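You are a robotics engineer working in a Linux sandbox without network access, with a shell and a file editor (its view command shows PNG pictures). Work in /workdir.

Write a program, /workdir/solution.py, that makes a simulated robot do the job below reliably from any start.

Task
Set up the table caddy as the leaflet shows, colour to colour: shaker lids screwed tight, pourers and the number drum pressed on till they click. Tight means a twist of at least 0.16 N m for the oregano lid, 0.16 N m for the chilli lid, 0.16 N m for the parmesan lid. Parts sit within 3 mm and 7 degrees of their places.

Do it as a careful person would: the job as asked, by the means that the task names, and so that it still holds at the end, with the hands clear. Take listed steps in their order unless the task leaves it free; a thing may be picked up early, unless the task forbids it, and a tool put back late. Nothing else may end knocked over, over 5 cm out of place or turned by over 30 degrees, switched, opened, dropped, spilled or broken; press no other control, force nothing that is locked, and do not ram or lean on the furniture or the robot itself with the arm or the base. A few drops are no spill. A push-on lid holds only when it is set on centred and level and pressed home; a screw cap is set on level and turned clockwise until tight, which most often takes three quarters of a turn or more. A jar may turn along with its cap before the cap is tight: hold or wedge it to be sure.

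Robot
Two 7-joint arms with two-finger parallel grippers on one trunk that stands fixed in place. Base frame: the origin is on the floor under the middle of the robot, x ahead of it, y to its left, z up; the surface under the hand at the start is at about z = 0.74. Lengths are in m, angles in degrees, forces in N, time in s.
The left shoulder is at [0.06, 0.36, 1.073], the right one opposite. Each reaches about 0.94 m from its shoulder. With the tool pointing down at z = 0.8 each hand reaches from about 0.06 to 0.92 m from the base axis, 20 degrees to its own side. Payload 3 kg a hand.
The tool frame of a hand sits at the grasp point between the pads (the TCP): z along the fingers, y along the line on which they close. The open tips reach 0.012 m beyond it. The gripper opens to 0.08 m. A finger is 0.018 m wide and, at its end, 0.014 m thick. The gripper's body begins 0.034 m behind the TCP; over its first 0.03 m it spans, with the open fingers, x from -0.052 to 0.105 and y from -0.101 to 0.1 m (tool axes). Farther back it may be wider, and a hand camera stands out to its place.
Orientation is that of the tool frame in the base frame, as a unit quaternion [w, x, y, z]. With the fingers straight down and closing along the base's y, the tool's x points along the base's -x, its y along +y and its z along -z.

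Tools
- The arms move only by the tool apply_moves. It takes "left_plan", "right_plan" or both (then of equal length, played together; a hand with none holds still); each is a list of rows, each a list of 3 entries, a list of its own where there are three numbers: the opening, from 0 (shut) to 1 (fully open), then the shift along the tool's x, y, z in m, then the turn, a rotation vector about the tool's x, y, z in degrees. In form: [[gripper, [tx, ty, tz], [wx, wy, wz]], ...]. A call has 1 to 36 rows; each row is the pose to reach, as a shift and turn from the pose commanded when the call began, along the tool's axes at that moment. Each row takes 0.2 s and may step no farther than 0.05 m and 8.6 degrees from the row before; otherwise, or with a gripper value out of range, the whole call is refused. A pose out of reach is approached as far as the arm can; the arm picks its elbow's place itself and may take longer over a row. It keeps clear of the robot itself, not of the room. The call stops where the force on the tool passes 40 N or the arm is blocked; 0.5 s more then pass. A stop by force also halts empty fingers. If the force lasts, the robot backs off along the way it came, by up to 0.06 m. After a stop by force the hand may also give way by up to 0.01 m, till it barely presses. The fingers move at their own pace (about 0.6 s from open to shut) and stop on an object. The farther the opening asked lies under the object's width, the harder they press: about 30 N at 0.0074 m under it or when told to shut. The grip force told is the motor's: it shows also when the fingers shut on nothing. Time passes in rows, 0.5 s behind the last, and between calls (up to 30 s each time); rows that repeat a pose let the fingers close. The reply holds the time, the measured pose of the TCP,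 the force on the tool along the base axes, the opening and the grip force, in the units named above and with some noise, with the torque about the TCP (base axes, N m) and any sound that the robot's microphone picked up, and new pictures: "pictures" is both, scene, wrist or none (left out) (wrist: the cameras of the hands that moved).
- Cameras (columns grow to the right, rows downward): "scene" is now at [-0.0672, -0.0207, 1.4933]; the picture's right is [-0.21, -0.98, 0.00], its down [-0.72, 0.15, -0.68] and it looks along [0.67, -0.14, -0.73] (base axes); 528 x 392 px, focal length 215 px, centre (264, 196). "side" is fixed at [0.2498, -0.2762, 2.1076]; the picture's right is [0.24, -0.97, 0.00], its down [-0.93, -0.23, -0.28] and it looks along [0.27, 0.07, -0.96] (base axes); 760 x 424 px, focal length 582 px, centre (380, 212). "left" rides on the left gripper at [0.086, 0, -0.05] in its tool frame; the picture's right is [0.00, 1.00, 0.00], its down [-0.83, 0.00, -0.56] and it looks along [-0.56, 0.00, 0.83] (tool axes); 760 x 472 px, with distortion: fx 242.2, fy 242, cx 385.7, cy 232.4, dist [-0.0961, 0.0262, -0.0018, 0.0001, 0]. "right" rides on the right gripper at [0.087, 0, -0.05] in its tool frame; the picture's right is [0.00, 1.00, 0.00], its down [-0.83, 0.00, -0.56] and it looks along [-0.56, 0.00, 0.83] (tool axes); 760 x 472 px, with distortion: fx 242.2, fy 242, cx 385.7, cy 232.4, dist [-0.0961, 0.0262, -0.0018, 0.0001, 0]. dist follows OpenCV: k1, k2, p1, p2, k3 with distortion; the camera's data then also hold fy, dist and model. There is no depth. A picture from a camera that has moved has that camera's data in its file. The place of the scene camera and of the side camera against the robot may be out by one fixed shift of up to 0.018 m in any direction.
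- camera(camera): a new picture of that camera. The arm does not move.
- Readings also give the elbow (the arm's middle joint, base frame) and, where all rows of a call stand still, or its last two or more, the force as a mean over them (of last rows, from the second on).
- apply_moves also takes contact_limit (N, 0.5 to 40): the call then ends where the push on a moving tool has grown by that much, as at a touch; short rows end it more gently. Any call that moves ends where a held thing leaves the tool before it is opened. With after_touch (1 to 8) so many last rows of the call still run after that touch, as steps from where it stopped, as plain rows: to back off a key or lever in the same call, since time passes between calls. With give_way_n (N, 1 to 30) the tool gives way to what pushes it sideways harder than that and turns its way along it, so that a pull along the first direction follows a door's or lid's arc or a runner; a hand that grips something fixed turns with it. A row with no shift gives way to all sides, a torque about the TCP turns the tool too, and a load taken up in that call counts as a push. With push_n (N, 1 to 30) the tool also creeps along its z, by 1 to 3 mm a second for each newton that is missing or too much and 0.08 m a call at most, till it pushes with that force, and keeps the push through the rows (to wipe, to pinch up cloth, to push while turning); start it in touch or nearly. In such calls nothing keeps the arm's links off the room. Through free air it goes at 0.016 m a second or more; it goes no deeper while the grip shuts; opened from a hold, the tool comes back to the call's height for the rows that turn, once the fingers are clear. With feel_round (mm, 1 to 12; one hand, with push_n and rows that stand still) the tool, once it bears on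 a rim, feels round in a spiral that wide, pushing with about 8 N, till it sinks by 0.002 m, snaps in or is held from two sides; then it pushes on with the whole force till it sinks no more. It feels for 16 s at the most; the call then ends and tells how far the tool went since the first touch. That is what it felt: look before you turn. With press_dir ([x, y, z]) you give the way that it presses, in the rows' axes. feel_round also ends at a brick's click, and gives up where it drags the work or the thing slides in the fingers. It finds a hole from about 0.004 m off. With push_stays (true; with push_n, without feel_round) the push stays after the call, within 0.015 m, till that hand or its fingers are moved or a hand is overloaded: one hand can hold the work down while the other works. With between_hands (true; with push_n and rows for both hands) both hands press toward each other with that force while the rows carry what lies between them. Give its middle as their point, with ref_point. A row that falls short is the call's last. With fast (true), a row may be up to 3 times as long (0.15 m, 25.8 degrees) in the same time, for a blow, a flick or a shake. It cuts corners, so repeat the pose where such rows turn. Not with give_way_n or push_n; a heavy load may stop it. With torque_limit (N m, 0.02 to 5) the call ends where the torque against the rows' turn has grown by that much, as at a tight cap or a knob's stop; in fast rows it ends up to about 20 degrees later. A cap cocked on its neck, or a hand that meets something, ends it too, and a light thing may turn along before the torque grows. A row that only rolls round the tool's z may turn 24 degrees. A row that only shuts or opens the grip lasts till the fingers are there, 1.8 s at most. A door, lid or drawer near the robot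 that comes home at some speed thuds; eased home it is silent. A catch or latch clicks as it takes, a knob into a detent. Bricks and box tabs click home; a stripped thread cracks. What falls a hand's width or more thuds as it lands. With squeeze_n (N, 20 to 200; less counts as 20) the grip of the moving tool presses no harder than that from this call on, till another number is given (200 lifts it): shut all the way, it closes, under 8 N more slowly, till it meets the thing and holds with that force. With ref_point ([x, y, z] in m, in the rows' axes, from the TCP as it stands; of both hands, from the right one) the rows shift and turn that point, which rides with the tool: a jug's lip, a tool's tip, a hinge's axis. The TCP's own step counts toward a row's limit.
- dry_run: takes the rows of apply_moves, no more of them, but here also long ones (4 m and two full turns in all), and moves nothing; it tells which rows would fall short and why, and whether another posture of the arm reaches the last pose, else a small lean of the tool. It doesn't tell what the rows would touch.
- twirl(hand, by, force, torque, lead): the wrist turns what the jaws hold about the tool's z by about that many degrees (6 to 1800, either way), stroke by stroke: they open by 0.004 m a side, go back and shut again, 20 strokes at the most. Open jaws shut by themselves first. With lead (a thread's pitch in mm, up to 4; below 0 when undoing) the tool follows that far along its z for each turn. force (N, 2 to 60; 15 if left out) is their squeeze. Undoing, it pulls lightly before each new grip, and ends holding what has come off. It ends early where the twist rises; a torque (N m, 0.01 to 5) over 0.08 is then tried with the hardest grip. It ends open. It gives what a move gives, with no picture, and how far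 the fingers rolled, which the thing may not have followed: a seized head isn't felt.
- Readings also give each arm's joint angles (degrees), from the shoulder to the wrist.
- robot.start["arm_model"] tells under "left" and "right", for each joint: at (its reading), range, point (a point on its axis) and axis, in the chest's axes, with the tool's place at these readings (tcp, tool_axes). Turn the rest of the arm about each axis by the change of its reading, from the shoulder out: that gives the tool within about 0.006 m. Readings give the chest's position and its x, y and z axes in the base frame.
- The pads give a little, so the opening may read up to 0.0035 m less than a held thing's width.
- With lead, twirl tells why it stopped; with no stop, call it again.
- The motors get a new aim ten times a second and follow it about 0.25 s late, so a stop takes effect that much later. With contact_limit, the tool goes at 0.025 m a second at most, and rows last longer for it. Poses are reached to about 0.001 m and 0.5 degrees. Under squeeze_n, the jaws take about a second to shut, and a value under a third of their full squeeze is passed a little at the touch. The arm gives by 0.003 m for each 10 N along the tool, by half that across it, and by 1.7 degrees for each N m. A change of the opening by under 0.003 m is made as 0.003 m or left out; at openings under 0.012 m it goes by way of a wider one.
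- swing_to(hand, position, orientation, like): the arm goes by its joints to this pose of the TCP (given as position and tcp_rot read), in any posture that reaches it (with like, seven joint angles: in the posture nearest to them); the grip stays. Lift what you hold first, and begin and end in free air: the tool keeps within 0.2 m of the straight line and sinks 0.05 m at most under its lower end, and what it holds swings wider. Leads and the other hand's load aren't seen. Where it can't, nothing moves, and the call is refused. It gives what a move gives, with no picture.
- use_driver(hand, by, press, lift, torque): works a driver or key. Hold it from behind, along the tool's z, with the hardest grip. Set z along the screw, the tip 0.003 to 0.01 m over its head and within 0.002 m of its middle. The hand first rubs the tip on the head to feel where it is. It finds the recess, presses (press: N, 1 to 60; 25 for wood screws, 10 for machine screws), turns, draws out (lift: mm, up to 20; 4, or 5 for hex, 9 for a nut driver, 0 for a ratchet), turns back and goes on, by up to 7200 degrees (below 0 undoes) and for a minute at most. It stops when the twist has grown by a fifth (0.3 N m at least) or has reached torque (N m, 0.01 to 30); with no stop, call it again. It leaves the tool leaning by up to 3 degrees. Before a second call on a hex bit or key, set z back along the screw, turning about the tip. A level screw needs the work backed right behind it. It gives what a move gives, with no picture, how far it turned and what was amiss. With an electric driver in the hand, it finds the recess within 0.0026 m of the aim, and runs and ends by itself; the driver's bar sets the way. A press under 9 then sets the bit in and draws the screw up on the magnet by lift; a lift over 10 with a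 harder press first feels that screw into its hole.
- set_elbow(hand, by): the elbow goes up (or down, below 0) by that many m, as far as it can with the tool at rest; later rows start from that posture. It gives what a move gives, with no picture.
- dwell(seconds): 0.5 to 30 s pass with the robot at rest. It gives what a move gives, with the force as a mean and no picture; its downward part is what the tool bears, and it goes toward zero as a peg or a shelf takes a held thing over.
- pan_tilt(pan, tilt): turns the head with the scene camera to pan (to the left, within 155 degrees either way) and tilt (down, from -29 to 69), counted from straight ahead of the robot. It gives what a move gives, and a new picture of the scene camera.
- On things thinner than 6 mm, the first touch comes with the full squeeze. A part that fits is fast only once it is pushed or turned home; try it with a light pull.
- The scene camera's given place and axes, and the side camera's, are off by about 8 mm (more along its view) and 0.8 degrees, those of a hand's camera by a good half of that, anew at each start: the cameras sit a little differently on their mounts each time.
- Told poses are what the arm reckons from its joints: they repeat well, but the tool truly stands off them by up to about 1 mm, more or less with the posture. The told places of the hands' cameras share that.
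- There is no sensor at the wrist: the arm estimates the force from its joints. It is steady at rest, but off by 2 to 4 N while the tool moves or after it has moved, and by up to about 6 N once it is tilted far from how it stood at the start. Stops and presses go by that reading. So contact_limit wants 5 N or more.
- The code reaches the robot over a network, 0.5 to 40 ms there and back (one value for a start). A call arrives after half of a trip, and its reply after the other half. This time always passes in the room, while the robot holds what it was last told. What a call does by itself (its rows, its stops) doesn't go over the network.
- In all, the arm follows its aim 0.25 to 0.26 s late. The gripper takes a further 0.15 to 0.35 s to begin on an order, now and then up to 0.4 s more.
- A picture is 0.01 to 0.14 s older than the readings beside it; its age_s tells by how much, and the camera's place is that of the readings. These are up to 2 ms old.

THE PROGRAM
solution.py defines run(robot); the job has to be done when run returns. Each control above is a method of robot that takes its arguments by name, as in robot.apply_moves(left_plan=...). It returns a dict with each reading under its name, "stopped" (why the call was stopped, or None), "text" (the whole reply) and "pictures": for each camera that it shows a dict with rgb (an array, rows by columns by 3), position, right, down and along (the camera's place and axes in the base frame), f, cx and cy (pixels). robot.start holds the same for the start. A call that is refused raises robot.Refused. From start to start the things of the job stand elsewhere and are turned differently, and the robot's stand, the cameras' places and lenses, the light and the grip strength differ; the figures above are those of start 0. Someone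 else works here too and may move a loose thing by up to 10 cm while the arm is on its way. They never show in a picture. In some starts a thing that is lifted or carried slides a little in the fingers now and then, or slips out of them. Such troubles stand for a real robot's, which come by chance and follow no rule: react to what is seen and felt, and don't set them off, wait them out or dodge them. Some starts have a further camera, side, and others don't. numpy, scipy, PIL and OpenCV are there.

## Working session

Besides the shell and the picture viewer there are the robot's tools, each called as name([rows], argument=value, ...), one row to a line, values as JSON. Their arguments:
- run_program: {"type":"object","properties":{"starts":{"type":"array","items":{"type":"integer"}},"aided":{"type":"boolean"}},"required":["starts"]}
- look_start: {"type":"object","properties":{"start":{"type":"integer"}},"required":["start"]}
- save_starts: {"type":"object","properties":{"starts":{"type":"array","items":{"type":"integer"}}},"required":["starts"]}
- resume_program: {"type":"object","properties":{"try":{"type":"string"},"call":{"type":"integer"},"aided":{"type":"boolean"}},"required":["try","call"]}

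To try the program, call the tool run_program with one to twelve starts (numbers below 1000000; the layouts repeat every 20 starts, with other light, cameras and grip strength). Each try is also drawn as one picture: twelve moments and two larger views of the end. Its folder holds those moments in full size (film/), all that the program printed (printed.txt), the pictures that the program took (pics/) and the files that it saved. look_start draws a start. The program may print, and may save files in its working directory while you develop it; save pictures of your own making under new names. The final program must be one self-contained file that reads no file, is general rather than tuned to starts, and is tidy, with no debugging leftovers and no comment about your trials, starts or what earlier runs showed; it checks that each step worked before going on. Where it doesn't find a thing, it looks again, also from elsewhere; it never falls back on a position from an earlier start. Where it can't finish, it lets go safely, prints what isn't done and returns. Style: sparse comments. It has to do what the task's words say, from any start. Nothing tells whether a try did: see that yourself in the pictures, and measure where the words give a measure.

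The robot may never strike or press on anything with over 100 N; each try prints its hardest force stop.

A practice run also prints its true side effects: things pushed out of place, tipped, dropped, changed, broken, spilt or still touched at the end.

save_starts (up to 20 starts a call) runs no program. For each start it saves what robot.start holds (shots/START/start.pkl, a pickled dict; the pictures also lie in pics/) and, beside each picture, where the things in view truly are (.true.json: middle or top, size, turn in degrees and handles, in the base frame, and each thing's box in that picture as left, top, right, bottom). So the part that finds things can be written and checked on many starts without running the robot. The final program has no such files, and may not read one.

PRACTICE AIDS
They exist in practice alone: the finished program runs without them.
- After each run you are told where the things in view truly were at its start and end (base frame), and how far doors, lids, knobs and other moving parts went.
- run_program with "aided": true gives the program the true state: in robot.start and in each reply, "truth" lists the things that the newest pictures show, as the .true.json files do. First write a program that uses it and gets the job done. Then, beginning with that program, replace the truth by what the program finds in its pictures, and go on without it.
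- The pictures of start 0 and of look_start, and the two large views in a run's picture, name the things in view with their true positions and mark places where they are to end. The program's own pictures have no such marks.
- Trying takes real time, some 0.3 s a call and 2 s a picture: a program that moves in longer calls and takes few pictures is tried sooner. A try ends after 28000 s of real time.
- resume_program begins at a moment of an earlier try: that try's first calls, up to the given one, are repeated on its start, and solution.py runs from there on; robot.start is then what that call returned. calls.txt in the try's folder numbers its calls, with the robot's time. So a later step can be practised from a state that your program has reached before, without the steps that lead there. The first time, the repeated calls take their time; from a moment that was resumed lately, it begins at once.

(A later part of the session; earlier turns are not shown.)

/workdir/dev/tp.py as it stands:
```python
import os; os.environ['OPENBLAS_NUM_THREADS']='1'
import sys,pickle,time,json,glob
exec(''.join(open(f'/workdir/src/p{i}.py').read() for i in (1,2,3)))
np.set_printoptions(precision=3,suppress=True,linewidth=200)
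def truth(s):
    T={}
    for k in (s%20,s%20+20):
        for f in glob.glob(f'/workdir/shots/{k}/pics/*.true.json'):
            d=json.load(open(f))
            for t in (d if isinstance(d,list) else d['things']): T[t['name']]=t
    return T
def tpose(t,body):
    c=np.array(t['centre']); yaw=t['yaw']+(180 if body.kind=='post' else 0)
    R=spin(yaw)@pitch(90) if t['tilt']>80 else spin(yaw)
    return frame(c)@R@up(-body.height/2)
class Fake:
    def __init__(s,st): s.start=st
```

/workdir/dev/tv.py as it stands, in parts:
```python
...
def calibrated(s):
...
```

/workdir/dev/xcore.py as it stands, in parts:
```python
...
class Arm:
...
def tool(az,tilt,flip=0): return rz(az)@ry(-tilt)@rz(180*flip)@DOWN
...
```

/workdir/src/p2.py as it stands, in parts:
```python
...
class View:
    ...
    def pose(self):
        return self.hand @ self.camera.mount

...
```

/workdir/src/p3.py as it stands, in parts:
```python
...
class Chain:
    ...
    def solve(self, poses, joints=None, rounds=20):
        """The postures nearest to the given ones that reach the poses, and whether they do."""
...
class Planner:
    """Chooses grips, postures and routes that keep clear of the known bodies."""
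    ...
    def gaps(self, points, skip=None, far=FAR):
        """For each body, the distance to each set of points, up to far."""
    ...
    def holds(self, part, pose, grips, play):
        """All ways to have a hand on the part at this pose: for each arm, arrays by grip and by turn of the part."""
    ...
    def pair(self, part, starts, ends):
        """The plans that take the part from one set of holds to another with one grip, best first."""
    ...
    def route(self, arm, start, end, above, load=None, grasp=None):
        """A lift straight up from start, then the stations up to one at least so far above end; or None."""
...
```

```bash
cd /workdir; cat >> dev/tp.py <<'E'
ORDER=["oil cruet","vinegar cruet","oil pourer","vinegar pourer","napkin bundle","number post","number drum","oregano shaker","chilli shaker","parmesan shaker","oregano lid","chilli lid","parmesan lid","toothpick dispenser"]
def world(s):
    T=truth(s); st=pickle.load(open(f'/workdir/shots/{s}/start.pkl','rb')); arms=[Arm(Fake(st),h) for h in('left','right')]
    parts=make_parts(); c=Caddy(); c.pose=tpose(T[c.name],c); lf=Leaflet(); lf.pose,top=pickle.load(open('/workdir/dev/leaflets.pkl','rb'))[s%20]
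    for p in parts.values(): p.pose=tpose(T[p.name],p); p.pose[2,3]=p.stance(p.lying)[2,3]
    for a in arms:
        a.pose=a.aim=frame((.3,a.sign*.48,1.12))@tool(0,0); a.joints=a.chain.solve(a.pose[None])[0][0]
    return arms,{**parts,c.name:c,lf.name:lf},top
def lean_of(p): return np.degrees(np.arctan2(-p[2,0],-p[2,2]))
def head_of(p): return np.degrees(np.arctan2(-p[0,1],p[1,1]))
E
cat > /tmp/p1.py <<'E'
exec(open('/workdir/dev/tp.py').read())
for s in map(int,sys.argv[1:]):
    arms,B,top=world(s); P=Planner(arms,list(B.values())); out=f'{s}: '; t0=time.time()
    for n in ORDER:
        p=B[n]; goal=B[p.base].pose@p.seat; nm=''.join(w[:2] for w in n.split())
        a=P.holds(p,p.pose,p.grips,.02); b=P.holds(p,goal,p.grips,.007); plans=P.pair(p,a,b)
        if not plans: out+=f'{nm} RELAY{[int(np.isfinite(h[k][0]).sum()) for h in (a,b) for k in arms]}; '
        else:
            pl=plans[0]; grasp=inverse(pl.start.pose)@p.pose
            r1=P.route(pl.arm,Station(pl.arm.pose,pl.arm.joints),pl.start,.08); r2=P.route(pl.arm,pl.start,pl.end,.06,p,grasp)
            out+=f'{nm} {pl.arm.side[0]}{pl.cost:.1f} {lean_of(pl.end.pose):.0f}°'+('' if r1 else ' NOR1')+(f' x{len(r1[1])}' if r1 and len(r1[1])>1 else '')+('' if r2 else ' NOR2')+(f' y{len(r2[1])}' if r2 and len(r2[1])>1 else '')+'; '
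        p.pose=goal
    print(out,'%.0fs'%(time.time()-t0),flush=True)
E
(python3 /tmp/p1.py 0 1 2 3 4 5 6 7 8 9 > /tmp/o1 2>&1 &  python3 /tmp/p1.py 10 11 12 13 14 15 16 17 18 19 > /tmp/o2 2>&1; wait); cat /tmp/o1 /tmp/o2
```

```text
0: oicr r0.5 10°; vicr r0.7 10°; oipo l4.2 75°; vipo r4.3 65°; nabu r5.5 -10°; nupo l3.6 65° x2 y2; nudr r1.0 10° x2; orsh l0.8 10°; chsh l5.7 -30° x2; pash r2.9 40°; orli r1.6 0°; chli r5.0 25°; pali l4.3 25° x2; todi r2.1 20°;  2s
1: oicr l0.5 10°; vicr l0.6 20° x2; oipo l4.9 -90°; vipo RELAY[0, 0, 51, 84]; nabu r5.6 -10° y2; nupo l2.9 45° x2; nudr r0.9 10° x2; orsh l0.7 10°; chsh l5.2 -40°; pash r3.8 30°; orli l1.3 10°; chli r4.5 25°; pali l3.8 25° x2; todi r1.4 20°;  2s
2: oicr l0.6 10°; vicr r0.8 20°; oipo l4.9 55°; vipo r4.8 55°; nabu r5.2 -10°; nupo RELAY[0, 0, 27, 24]; nudr l1.4 10°; orsh r1.1 10° x2; chsh l5.0 40°; pash l2.7 40°; orli r1.5 18°; chli r3.2 25°; pali l3.6 25°; todi r2.3 -20°;  2s
3: oicr l0.6 10°; vicr r0.8 20° x2; oipo RELAY[0, 0, 85, 55]; vipo r3.4 75° y2; nabu r6.5 -10° NOR2; nupo r2.4 45°; nudr l0.9 10°; orsh l2.2 30°; chsh l5.5 -40°; pash r3.4 30°; orli r1.7 10°; chli r4.4 25° y2; pali r3.3 25°; todi r1.4 20°;  2s
4: oicr l0.6 10°; vicr r0.9 20°; oipo l7.0 45°; vipo r3.7 75°; nabu r5.3 -10°; nupo l2.2 45°; nudr r0.9 10° x2; orsh r1.1 10°; chsh r6.0 30°; pash l3.6 30°; orli l1.6 10° x2 NOR2; chli r3.3 25°; pali l3.6 25° x2 NOR2; todi r2.0 10°;  2s
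5: oicr r0.6 10°; vicr r0.6 10°; oipo r8.6 75° x2; vipo r4.8 75°; nabu r5.4 -10°; nupo RELAY[0, 0, 31, 32]; nudr r0.9 10°; orsh l0.8 10°; chsh l5.8 -40° y2; pash r4.6 20° x2; orli r1.6 10°; chli r5.6 25° y2; pali r4.0 25°; todi r1.8 20°;  2s
6: oicr l0.6 10°; vicr r0.6 10°; oipo r3.9 65° x2 y2; vipo r4.2 75°; nabu r5.3 -10°; nupo l4.4 65° y3; nudr l0.8 10° x2; orsh r0.8 10°; chsh l5.2 -40°; pash r4.2 20°; orli l1.5 10° NOR1 NOR2; chli r6.1 25° y2; pali r4.3 25° y2; todi r1.5 10°;  2s
7: oicr l0.5 10°; vicr r0.7 10°; oipo l3.9 75°; vipo r4.6 75°; nabu r5.4 -10°; nupo RELAY[0, 0, 32, 32]; nudr r0.9 10° x2; orsh l0.9 10°; chsh r5.5 30° x2; pash r3.6 30°; orli r1.5 10°; chli l3.5 25°; pali r3.3 25°; todi r1.5 10°;  1s
8: oicr l0.5 10°; vicr l0.5 10°; oipo r4.0 75° y2; vipo RELAY[0, 0, 61, 122]; nabu r5.3 -10°; nupo r4.1 -70°; nudr l0.9 10°; orsh r0.9 10° x2; chsh l5.1 -40°; pash l4.7 20° x2; orli l1.6 10° NOR1 NOR2; chli l3.4 25°; pali r4.6 25°; todi r1.5 20°;  2s
9: oicr l0.7 10°; vicr r0.8 10°; oipo l3.7 75°; vipo r3.6 75°; nabu r6.2 -30°; nupo l3.2 65°; nudr r1.0 10° x2; orsh l1.0 10°; chsh l4.9 40°; pash l3.7 30°; orli l1.5 10°; chli r11.8 -30° NOR2; pali r4.1 25°; todi r1.6 10°;  2s
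10: oicr l0.6 10°; vicr r0.5 10°; oipo l3.6 75°; vipo RELAY[0, 0, 62, 87]; nabu r5.6 -10°; nupo r3.0 -70°; nudr l1.1 10°; orsh l0.8 10°; chsh r5.1 40° x2; pash l4.5 30°; orli l1.5 10° x2; chli l3.1 25° x2; pali r3.4 25° x2; todi r1.5 20°;  2s
11: oicr l0.8 20° x2; vicr r0.7 10°; oipo l7.0 -90°; vipo r5.2 -90°; nabu r5.3 -10°; nupo RELAY[15, 14, 20, 15]; nudr l1.1 0°; orsh l3.1 0°; chsh r8.3 20° x2 NOR2; pash l5.1 20°; orli r6.3 -20° x2 NOR2; chli r4.4 25°; pali l4.3 25°; todi l2.3 20°;  2s
12: oicr l0.6 10°; vicr r0.6 10°; oipo l4.1 75°; vipo r6.6 55° y2; nabu l5.2 -10° x2; nupo r3.2 -70°; nudr l0.8 10°; orsh l0.7 10°; chsh l8.7 -20°; pash l8.2 20°; orli r1.8 0°; chli l3.7 25° x2; pali r3.7 25°; todi r1.9 20°;  2s
13: oicr r0.6 10° x2; vicr l0.9 30° NOR1 NOR2; oipo l3.5 75° y2; vipo r5.4 55° y2; nabu l5.3 -10° x2; nupo RELAY[3, 3, 33, 33]; nudr r0.9 10°; orsh r1.7 -10° NOR1 NOR2; chsh l5.9 30°; pash l4.4 30°; orli r2.2 10°; chli r4.4 25°; pali l4.3 25° x2 y2; todi l1.5 10°;  2s
14: oicr r0.7 10°; vicr l0.7 20° NOR1; oipo l3.7 75°; vipo r4.9 65°; nabu r5.4 -10°; nupo l3.6 65° NOR1 NOR2; nudr r1.0 0°; orsh r0.8 10°; chsh l5.4 -40°; pash l5.1 20°; orli r2.2 10°; chli r6.0 25° y2; pali r3.7 25°; todi r2.0 20°;  2s
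15: oicr r0.7 10° x2; vicr l0.6 10° x2; oipo l7.5 90°; vipo r4.8 -90° y2; nabu r5.2 -10°; nupo RELAY[0, 0, 33, 31]; nudr l1.4 20°; orsh l1.1 10°; chsh l5.1 -40°; pash l4.6 40°; orli r1.4 10°; chli l4.2 25° x2 y2; pali r3.5 25°; todi r1.6 20°;  2s
16: oicr l0.6 10°; vicr r0.7 20°; oipo l6.2 45° y2; vipo r8.5 75°; nabu r5.2 -10°; nupo RELAY[13, 10, 13, 20]; nudr l1.0 10°; orsh r1.3 10° x2; chsh RELAY[210, 8, 0, 2]; pash RELAY[106, 91, 0, 0]; orli r1.7 10°; chli r3.6 25°; pali l8.7 18°; todi RELAY[0, 188, 17, 0];  1s
17: oicr r0.6 10° x2; vicr l0.6 10° x2; oipo l4.7 75°; vipo r3.9 75°; nabu r6.6 -10°; nupo r3.6 -70°; nudr l0.9 10°; orsh l0.8 10°; chsh l5.2 -40°; pash r4.0 30° x2; orli r1.6 0°; chli l3.7 25° x2; pali r4.6 25° y2; todi r1.7 20°;  2s
18: oicr r0.8 10°; vicr r0.8 10°; oipo l5.1 -75° y2; vipo r4.6 55°; nabu r5.3 -10°; nupo RELAY[0, 0, 21, 29]; nudr l1.0 10°; orsh r1.5 10° x2; chsh r5.4 -40° x2; pash l2.6 40°; orli r1.9 10°; chli r5.9 25°; pali l3.9 25°; todi r2.1 10°;  2s
19: oicr l0.6 10°; vicr l0.7 10° x2; oipo r3.6 75° x2 y2; vipo r6.3 55°; nabu r5.6 -10°; nupo r3.9 -70°; nudr r0.9 10° x2; orsh l1.2 -10°; chsh l5.3 40°; pash r2.6 40°; orli r1.9 10°; chli r3.9 25°; pali l3.5 25° NOR1 NOR2; todi r1.6 10°;  2s
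```

```bash
cd /workdir; cat > /tmp/p2.py <<'E'
exec(open('/workdir/dev/tp.py').read())
arms,B,top=world(0); P=Planner(arms,list(B.values())); c=B['table caddy']
def table(p,goal,leans,h,opening,off=0):
    print(p.name,'h',h,'rows lean, cols psi -90..90 (mm)')
    yaw=steps_of(c.pose)[5]
    for l in leans:
        psi=np.arange(-180,180,10)
        poses=frame(goal[:3,3]+(0,0,h))@tool(yaw+90+psi,l)
        pts=carry(poses,np.vstack([HAND,*finger_pieces(opening,.007)]))
        g=P.gaps(pts,p).min(0)
        print('%4d'%l,' '.join('%2d'%(x*1e3) if x>0 else ' .' for x in g))
    print('    ',' '.join('%2d'%abs(x//10) for x in psi))
for n in ORDER[:7]: B[n].pose=B[B[n].base].pose@B[n].seat
for n in ORDER[7:]: B[n].pose=None
for n in('chilli shaker','parmesan shaker','oregano shaker'):
    p=B[n]; goal=c.pose@p.seat
    table(p,goal,range(-60,51,10),.064,.051); p.pose=goal
for n in('chilli lid','parmesan lid','oregano lid'):
    p=B[n]; goal=B[p.base].pose@p.seat
    table(p,goal,range(-60,41,10),.016,.052); p.pose=goal
E
python3 /tmp/p2.py
```

```text
chilli shaker h 0.064 rows lean, cols psi -90..90 (mm)
 -60 18 11  5  1  0  .  .  .  .  .  .  .  .  .  .  .  .  .  .  .  .  .  .  .  .  .  .  .  .  .  . 10 24 25 24 22
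 -50  8 11  5  1  0  .  .  .  .  .  .  .  .  .  .  .  .  .  .  .  .  .  .  .  .  .  .  .  .  .  .  6  8  9  7  6
 -40  0  8  5  1  0  .  .  .  .  .  .  .  .  .  .  .  .  .  .  .  .  .  .  .  .  .  .  .  .  .  .  .  .  .  .  .
 -30  .  8  6  2  .  .  .  .  .  .  .  .  .  .  .  .  .  .  .  .  .  .  .  .  .  .  .  .  .  .  .  .  .  .  .  .
 -20  .  8  7  2  .  .  .  .  .  .  .  .  .  .  .  .  .  .  .  .  .  .  .  .  .  .  .  0  .  .  .  .  .  .  .  .
 -10  0 11  3  .  .  .  .  .  .  .  .  .  .  .  .  .  .  .  .  .  .  .  .  .  .  .  .  .  .  .  .  .  .  .  .  .
   0  4  3  .  .  .  .  .  .  .  .  .  .  .  .  .  .  .  .  .  2  .  .  .  .  .  .  .  .  .  .  .  .  .  .  .  .
  10  .  .  .  .  .  .  .  .  .  .  .  .  .  .  .  .  .  .  .  4  3  .  .  .  .  .  .  .  .  .  .  .  .  .  .  .
  20  .  .  .  .  .  .  .  .  .  0  .  .  .  .  8  9  8  6  5  8  7  2  .  .  .  .  .  .  .  .  .  .  .  .  .  .
  30  .  .  .  .  .  .  .  .  .  .  .  .  .  0 13 21 20 17 15 12  6  2  .  .  .  .  .  .  .  .  .  .  .  .  .  .
  40  .  .  .  .  .  .  .  .  .  .  .  .  .  5 18 29 28 23 18 11  5  1  0  .  .  .  .  .  .  .  .  .  .  .  .  .
  50  .  .  .  .  .  .  .  .  .  .  .  .  .  7 19 29 27 22 18 11  5  1  0  .  .  .  .  .  .  .  .  .  .  .  .  .
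     18 17 16 15 14 13 12 11 10  9  8  7  6  5  4  3  2  1  0  1  2  3  4  5  6  7  8  9 10 11 12 13 14 15 16 17
parmesan shaker h 0.064 rows lean, cols psi -90..90 (mm)
 -60  .  3  2  3  7 11  .  .  .  .  .  .  .  .  .  .  .  .  .  .  .  .  .  .  .  .  .  .  .  .  .  .  .  .  .  .
 -50  .  2  1  3  7  6  .  .  .  .  .  .  .  .  .  .  .  .  .  .  .  .  .  .  .  .  .  .  .  .  .  .  .  .  .  .
 -40  .  .  .  .  .  .  .  .  .  .  .  .  .  .  .  .  .  .  .  .  .  .  .  .  .  .  .  .  .  .  .  .  0  .  .  .
 -30  .  .  .  .  .  .  .  .  .  .  .  .  .  .  .  .  .  .  .  .  .  .  .  .  .  .  .  .  .  .  .  .  .  .  .  .
 -20  .  .  .  .  .  .  .  .  .  0  .  .  .  .  .  .  .  .  .  .  .  .  .  .  .  .  .  .  .  .  .  .  .  0  .  .
 -10  .  .  .  .  .  .  .  .  .  .  .  .  .  .  .  .  .  .  .  .  .  .  .  .  .  .  .  .  .  .  .  .  .  .  .  .
   0  .  .  .  .  .  .  .  .  .  .  .  .  .  .  .  .  .  .  .  .  .  .  .  .  .  .  .  .  .  .  .  .  .  .  .  .
  10  .  .  .  .  .  .  .  .  .  .  .  .  .  .  .  .  .  .  .  .  .  .  .  .  .  .  .  .  .  .  .  .  .  .  .  .
  20  .  .  .  .  .  .  .  .  .  .  .  .  .  .  .  0  .  .  .  1  2  5  8  .  .  .  .  0  .  .  .  .  .  .  .  .
  30  .  .  .  .  .  .  .  .  .  .  .  .  .  .  .  .  .  .  .  1  2  4  8  .  .  .  .  .  .  .  .  .  .  .  .  .
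  40  .  .  .  .  .  .  .  .  .  .  .  .  .  .  0  .  .  .  .  1  1  3  7  4  .  .  .  .  .  .  .  .  .  .  .  .
  50  .  .  .  .  .  .  .  .  .  .  .  .  .  .  .  .  .  .  .  2  1  3  7  7  .  .  .  .  .  .  .  .  .  .  .  .
     18 17 16 15 14 13 12 11 10  9  8  7  6  5  4  3  2  1  0  1  2  3  4  5  6  7  8  9 10 11 12 13 14 15 16 17
oregano shaker h 0.064 rows lean, cols psi -90..90 (mm)
 -60  .  .  .  .  .  .  .  .  .  .  .  .  .  .  .  .  .  .  .  .  .  .  .  .  .  .  .  0 12 24 19 13  7  2  1  2
 -50  .  .  .  .  .  .  .  .  .  .  .  .  .  .  .  .  .  .  .  .  .  .  .  .  .  .  .  .  8 23 19 12  6  2  0  2
 -40  .  .  .  .  .  .  .  .  .  .  .  .  .  .  .  .  .  .  .  .  .  .  .  .  .  .  .  .  5 17 19 13  7  2  0  0
 -30  .  .  .  .  .  .  .  .  .  .  .  .  .  .  .  .  .  .  .  .  .  .  .  .  .  .  .  .  . 12 20 14  7  3  1  1
 -20  .  .  .  .  .  .  .  .  .  .  .  .  .  .  0  .  .  .  .  .  .  .  .  0  .  .  .  .  .  7 11 10  8  4  1  0
 -10  .  .  .  .  .  .  .  .  .  .  .  .  .  4  6  1  .  .  .  .  .  .  .  4  .  .  .  .  .  .  .  .  8  5  1  .
   0  .  .  .  .  .  .  5  .  .  .  .  .  5 18 12  3  .  .  .  .  .  .  .  .  5  .  .  .  .  .  .  .  6  3  .  .
  10  .  .  .  .  .  4  .  .  .  .  .  1 12 16 10  5  1  .  .  .  .  .  .  .  .  1  .  .  .  .  .  .  4  1  .  .
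  20  .  .  .  .  .  .  .  .  .  .  .  7 19 15  8  4  1  0  .  .  .  .  .  .  .  .  .  .  .  .  .  .  .  .  .  .
  30  .  .  .  .  .  .  .  .  .  .  . 12 20 14  7  3  1  1  .  .  .  .  .  .  .  .  .  .  .  .  .  .  .  .  .  .
  40  .  .  .  .  .  .  .  .  .  .  5 17 19 13  7  2  0  0  .  .  .  .  .  .  .  .  .  .  .  .  .  .  .  .  .  .
  50  .  .  .  .  .  .  .  .  .  .  8 23 19 12  6  2  0  2  .  .  .  .  .  .  .  .  .  .  .  .  .  .  .  .  .  .
     18 17 16 15 14 13 12 11 10  9  8  7  6  5  4  3  2  1  0  1  2  3  4  5  6  7  8  9 10 11 12 13 14 15 16 17
chilli lid h 0.016 rows lean, cols psi -90..90 (mm)
 -60  6  5  5  0  .  .  .  .  .  .  .  .  .  .  .  .  .  .  .  .  .  .  .  .  .  .  .  .  .  .  .  7  7  5  5  5
 -50  6  5  5  0  .  .  .  .  .  .  .  .  .  .  .  .  .  .  .  .  .  .  .  .  .  .  .  .  .  .  .  7  7  7  6  6
 -40  0  5  5  1  .  .  .  .  .  .  .  .  .  .  .  .  .  .  .  .  .  .  .  .  .  .  .  .  .  .  .  .  .  .  .  .
 -30  .  5  4  1  .  .  .  .  .  .  .  .  .  .  .  .  .  .  .  .  .  .  .  .  .  .  0  .  .  .  .  .  .  .  .  .
 -20  .  5  4  2  .  .  .  .  .  .  .  .  .  .  .  .  .  .  .  .  .  .  .  .  .  .  .  3  .  .  .  .  .  .  .  .
 -10  0  5  3  .  .  .  .  .  .  .  .  .  .  .  .  .  .  .  .  .  .  .  .  .  .  .  .  .  0  .  .  .  .  .  .  .
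   0  4  3  .  .  .  .  .  .  .  .  .  0  .  .  .  .  .  .  .  2  .  .  .  .  .  .  .  .  .  .  .  .  .  .  .  .
  10  .  .  .  .  .  .  .  .  .  .  1  .  .  .  .  .  .  .  .  4  3  .  .  .  .  .  .  .  .  .  .  .  .  .  .  .
  20  .  .  .  .  .  .  .  .  .  3  .  .  0  1  7  7  5  5  5  5  4  2  .  .  .  .  .  .  .  .  .  .  .  .  .  .
  30  .  .  .  .  .  .  .  .  0  .  .  .  0  4  7  7  5  5  6  5  4  1  .  .  .  .  .  .  .  .  .  .  .  .  .  .
  40  .  .  .  .  .  .  .  .  .  .  .  .  0  7  7  7  6  6  6  5  5  1  .  .  .  .  .  .  .  .  .  .  .  .  .  .
     18 17 16 15 14 13 12 11 10  9  8  7  6  5  4  3  2  1  0  1  2  3  4  5  6  7  8  9 10 11 12 13 14 15 16 17
parmesan lid h 0.016 rows lean, cols psi -90..90 (mm)
 -60  .  2  1  3  7  7  4  .  .  .  .  .  .  .  .  .  .  .  .  .  .  .  .  .  .  .  .  .  .  .  .  .  .  .  .  .
 -50  .  2  0  2  6  7  1  .  .  .  .  .  .  .  .  .  .  .  .  .  .  .  .  .  .  .  .  .  .  .  .  .  .  .  .  .
 -40  0  .  .  .  .  .  .  .  .  .  .  .  .  .  .  .  .  .  .  .  .  .  .  .  .  .  .  .  .  .  .  .  .  1  1  2
 -30  .  .  .  .  .  .  .  .  .  .  0  .  .  .  .  .  .  .  .  .  .  .  .  .  .  .  .  .  .  .  .  .  .  1  3  2
 -20  .  .  .  .  .  .  .  .  .  3  .  .  .  .  .  .  .  .  .  .  .  .  .  .  .  .  .  .  .  .  .  .  .  2  3  2
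 -10  0  .  .  .  .  .  .  .  1  .  .  .  .  .  .  .  .  .  .  .  .  .  .  .  .  .  .  .  .  .  .  .  .  .  3  2
   0  3  .  .  .  .  .  0  0  .  .  .  .  .  .  .  .  .  2  .  .  .  .  .  .  .  .  .  .  .  .  .  .  .  .  .  2
  10  .  .  .  .  .  .  .  .  .  .  .  .  .  .  .  .  3  2  .  .  .  .  .  .  .  .  0  .  .  .  .  .  .  .  .  .
  20  .  .  .  .  .  .  .  .  .  .  .  .  .  .  .  2  3  2  3  2  1  4  7  .  .  .  .  3  .  .  .  .  .  .  .  .
  30  .  .  .  .  .  .  .  .  .  .  .  .  .  .  .  1  3  2  3  2  1  3  7  3  .  .  .  .  0  .  .  .  .  .  .  .
  40  .  .  .  .  .  .  .  .  .  .  .  .  .  .  .  1  1  2  2  2  0  2  7  7  .  .  .  .  .  .  .  .  .  .  .  .
     18 17 16 15 14 13 12 11 10  9  8  7  6  5  4  3  2  1  0  1  2  3  4  5  6  7  8  9 10 11 12 13 14 15 16 17
oregano lid h 0.016 rows lean, cols psi -90..90 (mm)
 -60  .  .  .  .  .  .  .  .  .  .  .  .  .  .  .  .  .  .  .  .  .  .  .  .  .  .  .  5  7  7  7  7  6  2  0  1
 -50  .  .  .  .  .  .  .  .  .  .  .  .  .  .  .  .  .  .  .  .  .  .  .  .  .  .  .  .  7  7  7  7  6  1  .  1
 -40  2  1  0  .  .  .  .  .  .  .  .  .  .  .  .  .  .  .  .  .  .  .  .  .  .  .  .  .  7  7  7  7  6  1  .  1
 -30  2  1  .  .  .  .  .  .  .  .  .  .  .  .  .  .  .  .  .  .  .  .  .  .  .  .  .  .  2  7  7  7  7  2  0  1
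 -20  2  1  .  .  .  .  .  .  .  .  .  .  .  2  7  6  2  .  .  .  .  .  .  3  .  .  .  .  .  7  7  7  7  3  0  1
 -10  .  .  .  .  .  .  .  5  .  .  .  .  1  7  7  6  2  1  .  .  .  .  .  4  1  .  .  .  .  .  .  .  7  4  1  .
   0  .  .  .  .  .  .  7  .  .  .  .  .  7  7  7  6  2  1  2  .  .  .  .  .  7  .  .  .  .  .  .  .  6  6  2  .
  10  .  .  .  .  .  4  1  .  .  .  .  5  7  7  7  4  1  1  2  0  .  .  .  .  .  5  .  .  .  .  .  .  6  6  1  .
  20  .  .  .  .  .  2  .  .  .  .  .  7  7  7  7  3  0  1  2  1  .  .  .  .  .  .  .  .  .  .  .  .  5  4  .  .
  30  .  .  .  .  .  .  .  .  .  .  2  7  7  7  7  2  0  1  2  1  .  .  .  .  .  .  .  .  .  .  .  .  .  .  .  .
  40  .  .  .  .  .  .  .  .  .  .  7  7  7  7  6  1  .  1  2  1  0  .  .  .  .  .  .  .  .  .  .  .  .  .  .  .
     18 17 16 15 14 13 12 11 10  9  8  7  6  5  4  3  2  1  0  1  2  3  4  5  6  7  8  9 10 11 12 13 14 15 16 17
```

```bash
cd /workdir; cat > /tmp/p3.py <<'E'
exec(open('/workdir/dev/tp.py').read())
for s,n in ((1,'vinegar pourer'),(3,'oil pourer'),(8,'vinegar pourer'),(10,'vinegar pourer'),(2,'number post'),(5,'number post'),(7,'number post'),(15,'number post'),(18,'number post')):
    arms,B,top=world(s); P=Planner(arms,list(B.values()))
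    for m in ORDER[:ORDER.index(n)]: B[m].pose=B[B[m].base].pose@B[m].seat
    p=B[n]; print(s,n,p.centre(),p.pose[:3,2])
    poses=(p.pose@spin([0,180])[:,None]@p.grips).reshape(-1,4,4); poses=poses[poses[:,2,2]<-.6]
    pts=carry(poses,np.vstack([HAND,*finger_pieces(p.width+.02,.007)]))
    for k,ps in enumerate(poses):
        if n=='number post' and k%3: continue
        gs={b.name:int(b.gap(pts[k]).min()*1e3) for b in B.values() if b is not p}; w=min(gs,key=gs.get)
        print('   lean %.0f head %.0f'%(lean_of(ps),head_of(ps)),w,gs[w],[ (bool(a.chain.solve(ps[None])[1][0]),int(np.degrees(a.chain.solve(ps[None])[0][0][6]))) for a in arms])
E
python3 /tmp/p3.py
```

```text
1 vinegar pourer [ 0.639 -0.331  0.755] [ 0.122 -0.993  0.   ]
   lean -45 head -83 napkin bundle -13 [(False, -33), (True, 37)]
   lean -35 head -83 napkin bundle -13 [(False, -31), (True, 42)]
   lean -25 head -83 napkin bundle -14 [(False, -31), (True, 51)]
   lean -15 head -83 napkin bundle -14 [(False, -31), (True, 63)]
   lean 0 head -83 napkin bundle -14 [(False, -33), (True, 87)]
   lean 25 head 97 napkin bundle -12 [(False, -206), (True, -128)]
   lean 15 head 97 napkin bundle -12 [(False, -206), (True, -116)]
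   lean -0 head 97 napkin bundle -13 [(False, -206), (True, -92)]
3 oil pourer [0.545 0.197 0.755] [-0.788  0.616  0.   ]
   lean -45 head 142 parmesan shaker 0 [(False, -206), (True, -58)]
   lean -35 head 142 parmesan shaker 0 [(False, -206), (True, -64)]
   lean -25 head 142 parmesan shaker 0 [(True, -205), (True, -71)]
   lean -15 head 142 parmesan shaker -1 [(True, -206), (True, -80)]
   lean 0 head 142 parmesan shaker -10 [(True, -198), (True, -94)]
   lean 25 head -38 parmesan shaker 0 [(True, -50), (True, 108)]
   lean 15 head -38 parmesan shaker -2 [(True, -37), (True, 99)]
   lean -0 head -38 parmesan shaker -11 [(True, -18), (True, 85)]
8 vinegar pourer [ 0.533 -0.228  0.755] [-0.99   0.139  0.   ]
   lean -45 head 172 napkin bundle -14 [(True, -74), (True, -15)]
   lean -35 head 172 napkin bundle -14 [(True, -95), (False, -135)]
   lean -25 head 172 napkin bundle -14 [(True, -112), (True, -116)]
   lean -15 head 172 napkin bundle -14 [(True, -125), (True, -134)]
   lean 0 head 172 napkin bundle -13 [(True, -137), (True, -157)]
   lean 25 head -8 napkin bundle -14 [(True, 67), (True, 63)]
   lean 15 head -8 napkin bundle -14 [(True, 54), (True, 45)]
   lean -0 head -8 napkin bundle -13 [(True, 42), (True, 22)]
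10 vinegar pourer [ 0.559 -0.315  0.755] [ 0.695 -0.719  0.   ]
   lean -45 head -46 napkin bundle -9 [(False, 7), (True, 21)]
   lean -35 head -46 napkin bundle -13 [(False, 7), (True, 23)]
   lean -25 head -46 napkin bundle -14 [(False, 7), (True, 26)]
   lean -15 head -46 napkin bundle -13 [(False, 7), (True, 32)]
   lean 0 head -46 napkin bundle -12 [(False, 7), (True, 52)]
   lean 25 head 134 napkin bundle -14 [(False, -172), (True, -153)]
   lean 15 head 134 napkin bundle -14 [(False, -172), (True, -147)]
   lean -0 head 134 napkin bundle -12 [(False, -172), (True, -127)]
2 number post [0.428 0.022 0.75 ] [ 0.087 -0.996  0.   ]
   lean -45 head -85 parmesan shaker -19 [(True, -18), (True, 24)]
   lean -10 head -85 vinegar cruet -21 [(True, -30), (True, 114)]
   lean -25 head -85 parmesan shaker -18 [(True, -22), (True, 55)]
   lean -35 head -85 napkin bundle -14 [(True, -20), (True, 32)]
   lean 20 head 95 vinegar cruet -13 [(True, -204), (True, -101)]
5 number post [ 0.469 -0.068  0.75 ] [ 0.156 -0.988  0.   ]
   lean -45 head -81 table caddy -2 [(True, -21), (True, 25)]
   lean -10 head -81 table caddy 0 [(True, -27), (True, 89)]
   lean -25 head -81 table caddy -2 [(True, -22), (True, 48)]
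   lean -35 head -81 table caddy -5 [(True, -21), (True, 32)]
   lean 20 head 99 table caddy -1 [(True, -204), (True, -117)]
7 number post [ 0.535 -0.025  0.75 ] [ 0.292 -0.956  0.   ]
   lean -45 head -73 table caddy -4 [(True, -22), (True, 37)]
   lean -10 head -73 table caddy 0 [(True, -27), (True, 89)]
   lean -25 head -73 table caddy -2 [(True, -22), (True, 60)]
   lean -35 head -73 table caddy -5 [(True, -22), (True, 45)]
   lean 20 head 107 table caddy -1 [(True, -204), (True, -109)]
15 number post [ 0.44  -0.008  0.75 ] [ 0.017 -1.     0.   ]
   lean -45 head -89 toothpick dispenser -13 [(True, -21), (True, 22)]
   lean -10 head -89 number drum -12 [(True, -33), (True, 115)]
   lean -25 head -89 toothpick dispenser -15 [(True, -25), (True, 51)]
   lean -35 head -89 toothpick dispenser -15 [(True, -23), (True, 30)]
   lean 20 head 91 number drum -12 [(True, -206), (True, -104)]
18 number post [ 0.42  -0.044  0.75 ] [ 0.423 -0.906  0.   ]
   lean -45 head -65 napkin bundle -14 [(True, -9), (True, 24)]
   lean -10 head -65 napkin bundle -1 [(True, -12), (True, 76)]
   lean -25 head -65 napkin bundle -14 [(True, -9), (True, 42)]
   lean -35 head -65 napkin bundle -14 [(True, -9), (True, 30)]
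   lean 20 head 115 napkin bundle -9 [(True, -190), (True, -126)]
```

```bash
cd /workdir; cat > /tmp/f.py <<'E'
exec(open('/workdir/dev/tv.py').read())
cams,views,T,c=calibrated(1)
v=views[4]; K=5
im=cv2.resize(v.rgb,None,fx=K,fy=K,interpolation=cv2.INTER_CUBIC)
for x,col in((.009,(255,0,0)),):
  for z in np.arange(-.034,.0125,.004+.0006):
    for y in (0,.007,.014,.02,.026):
        u=v.project(carry(v.hand,np.array([[x,v.opening/2+y,z]])))[0]
        cv2.circle(im,tuple(int(round((a+.5)*K-.5)) for a in u),3,col,-1)
for z in np.arange(-.034,.0125,.0046):
    u=v.project(carry(v.hand,np.array([[-.009,v.opening/2,z]])))[0]
    cv2.circle(im,tuple(int(round((a+.5)*K-.5)) for a in u),3,(0,255,0),-1)
im=im[300*K:,460*K:680*K]
a=cv2.imread('runs/004_start0/pics/007_right.png')[160:320,290:490]; a=cv2.resize(a,(int(200*im.shape[0]/160),im.shape[0]),interpolation=cv2.INTER_CUBIC)
cv2.imwrite('v/a.png',np.hstack([im[...,::-1],a]))
E
python3 /tmp/f.py
```

```text
(no output)
```

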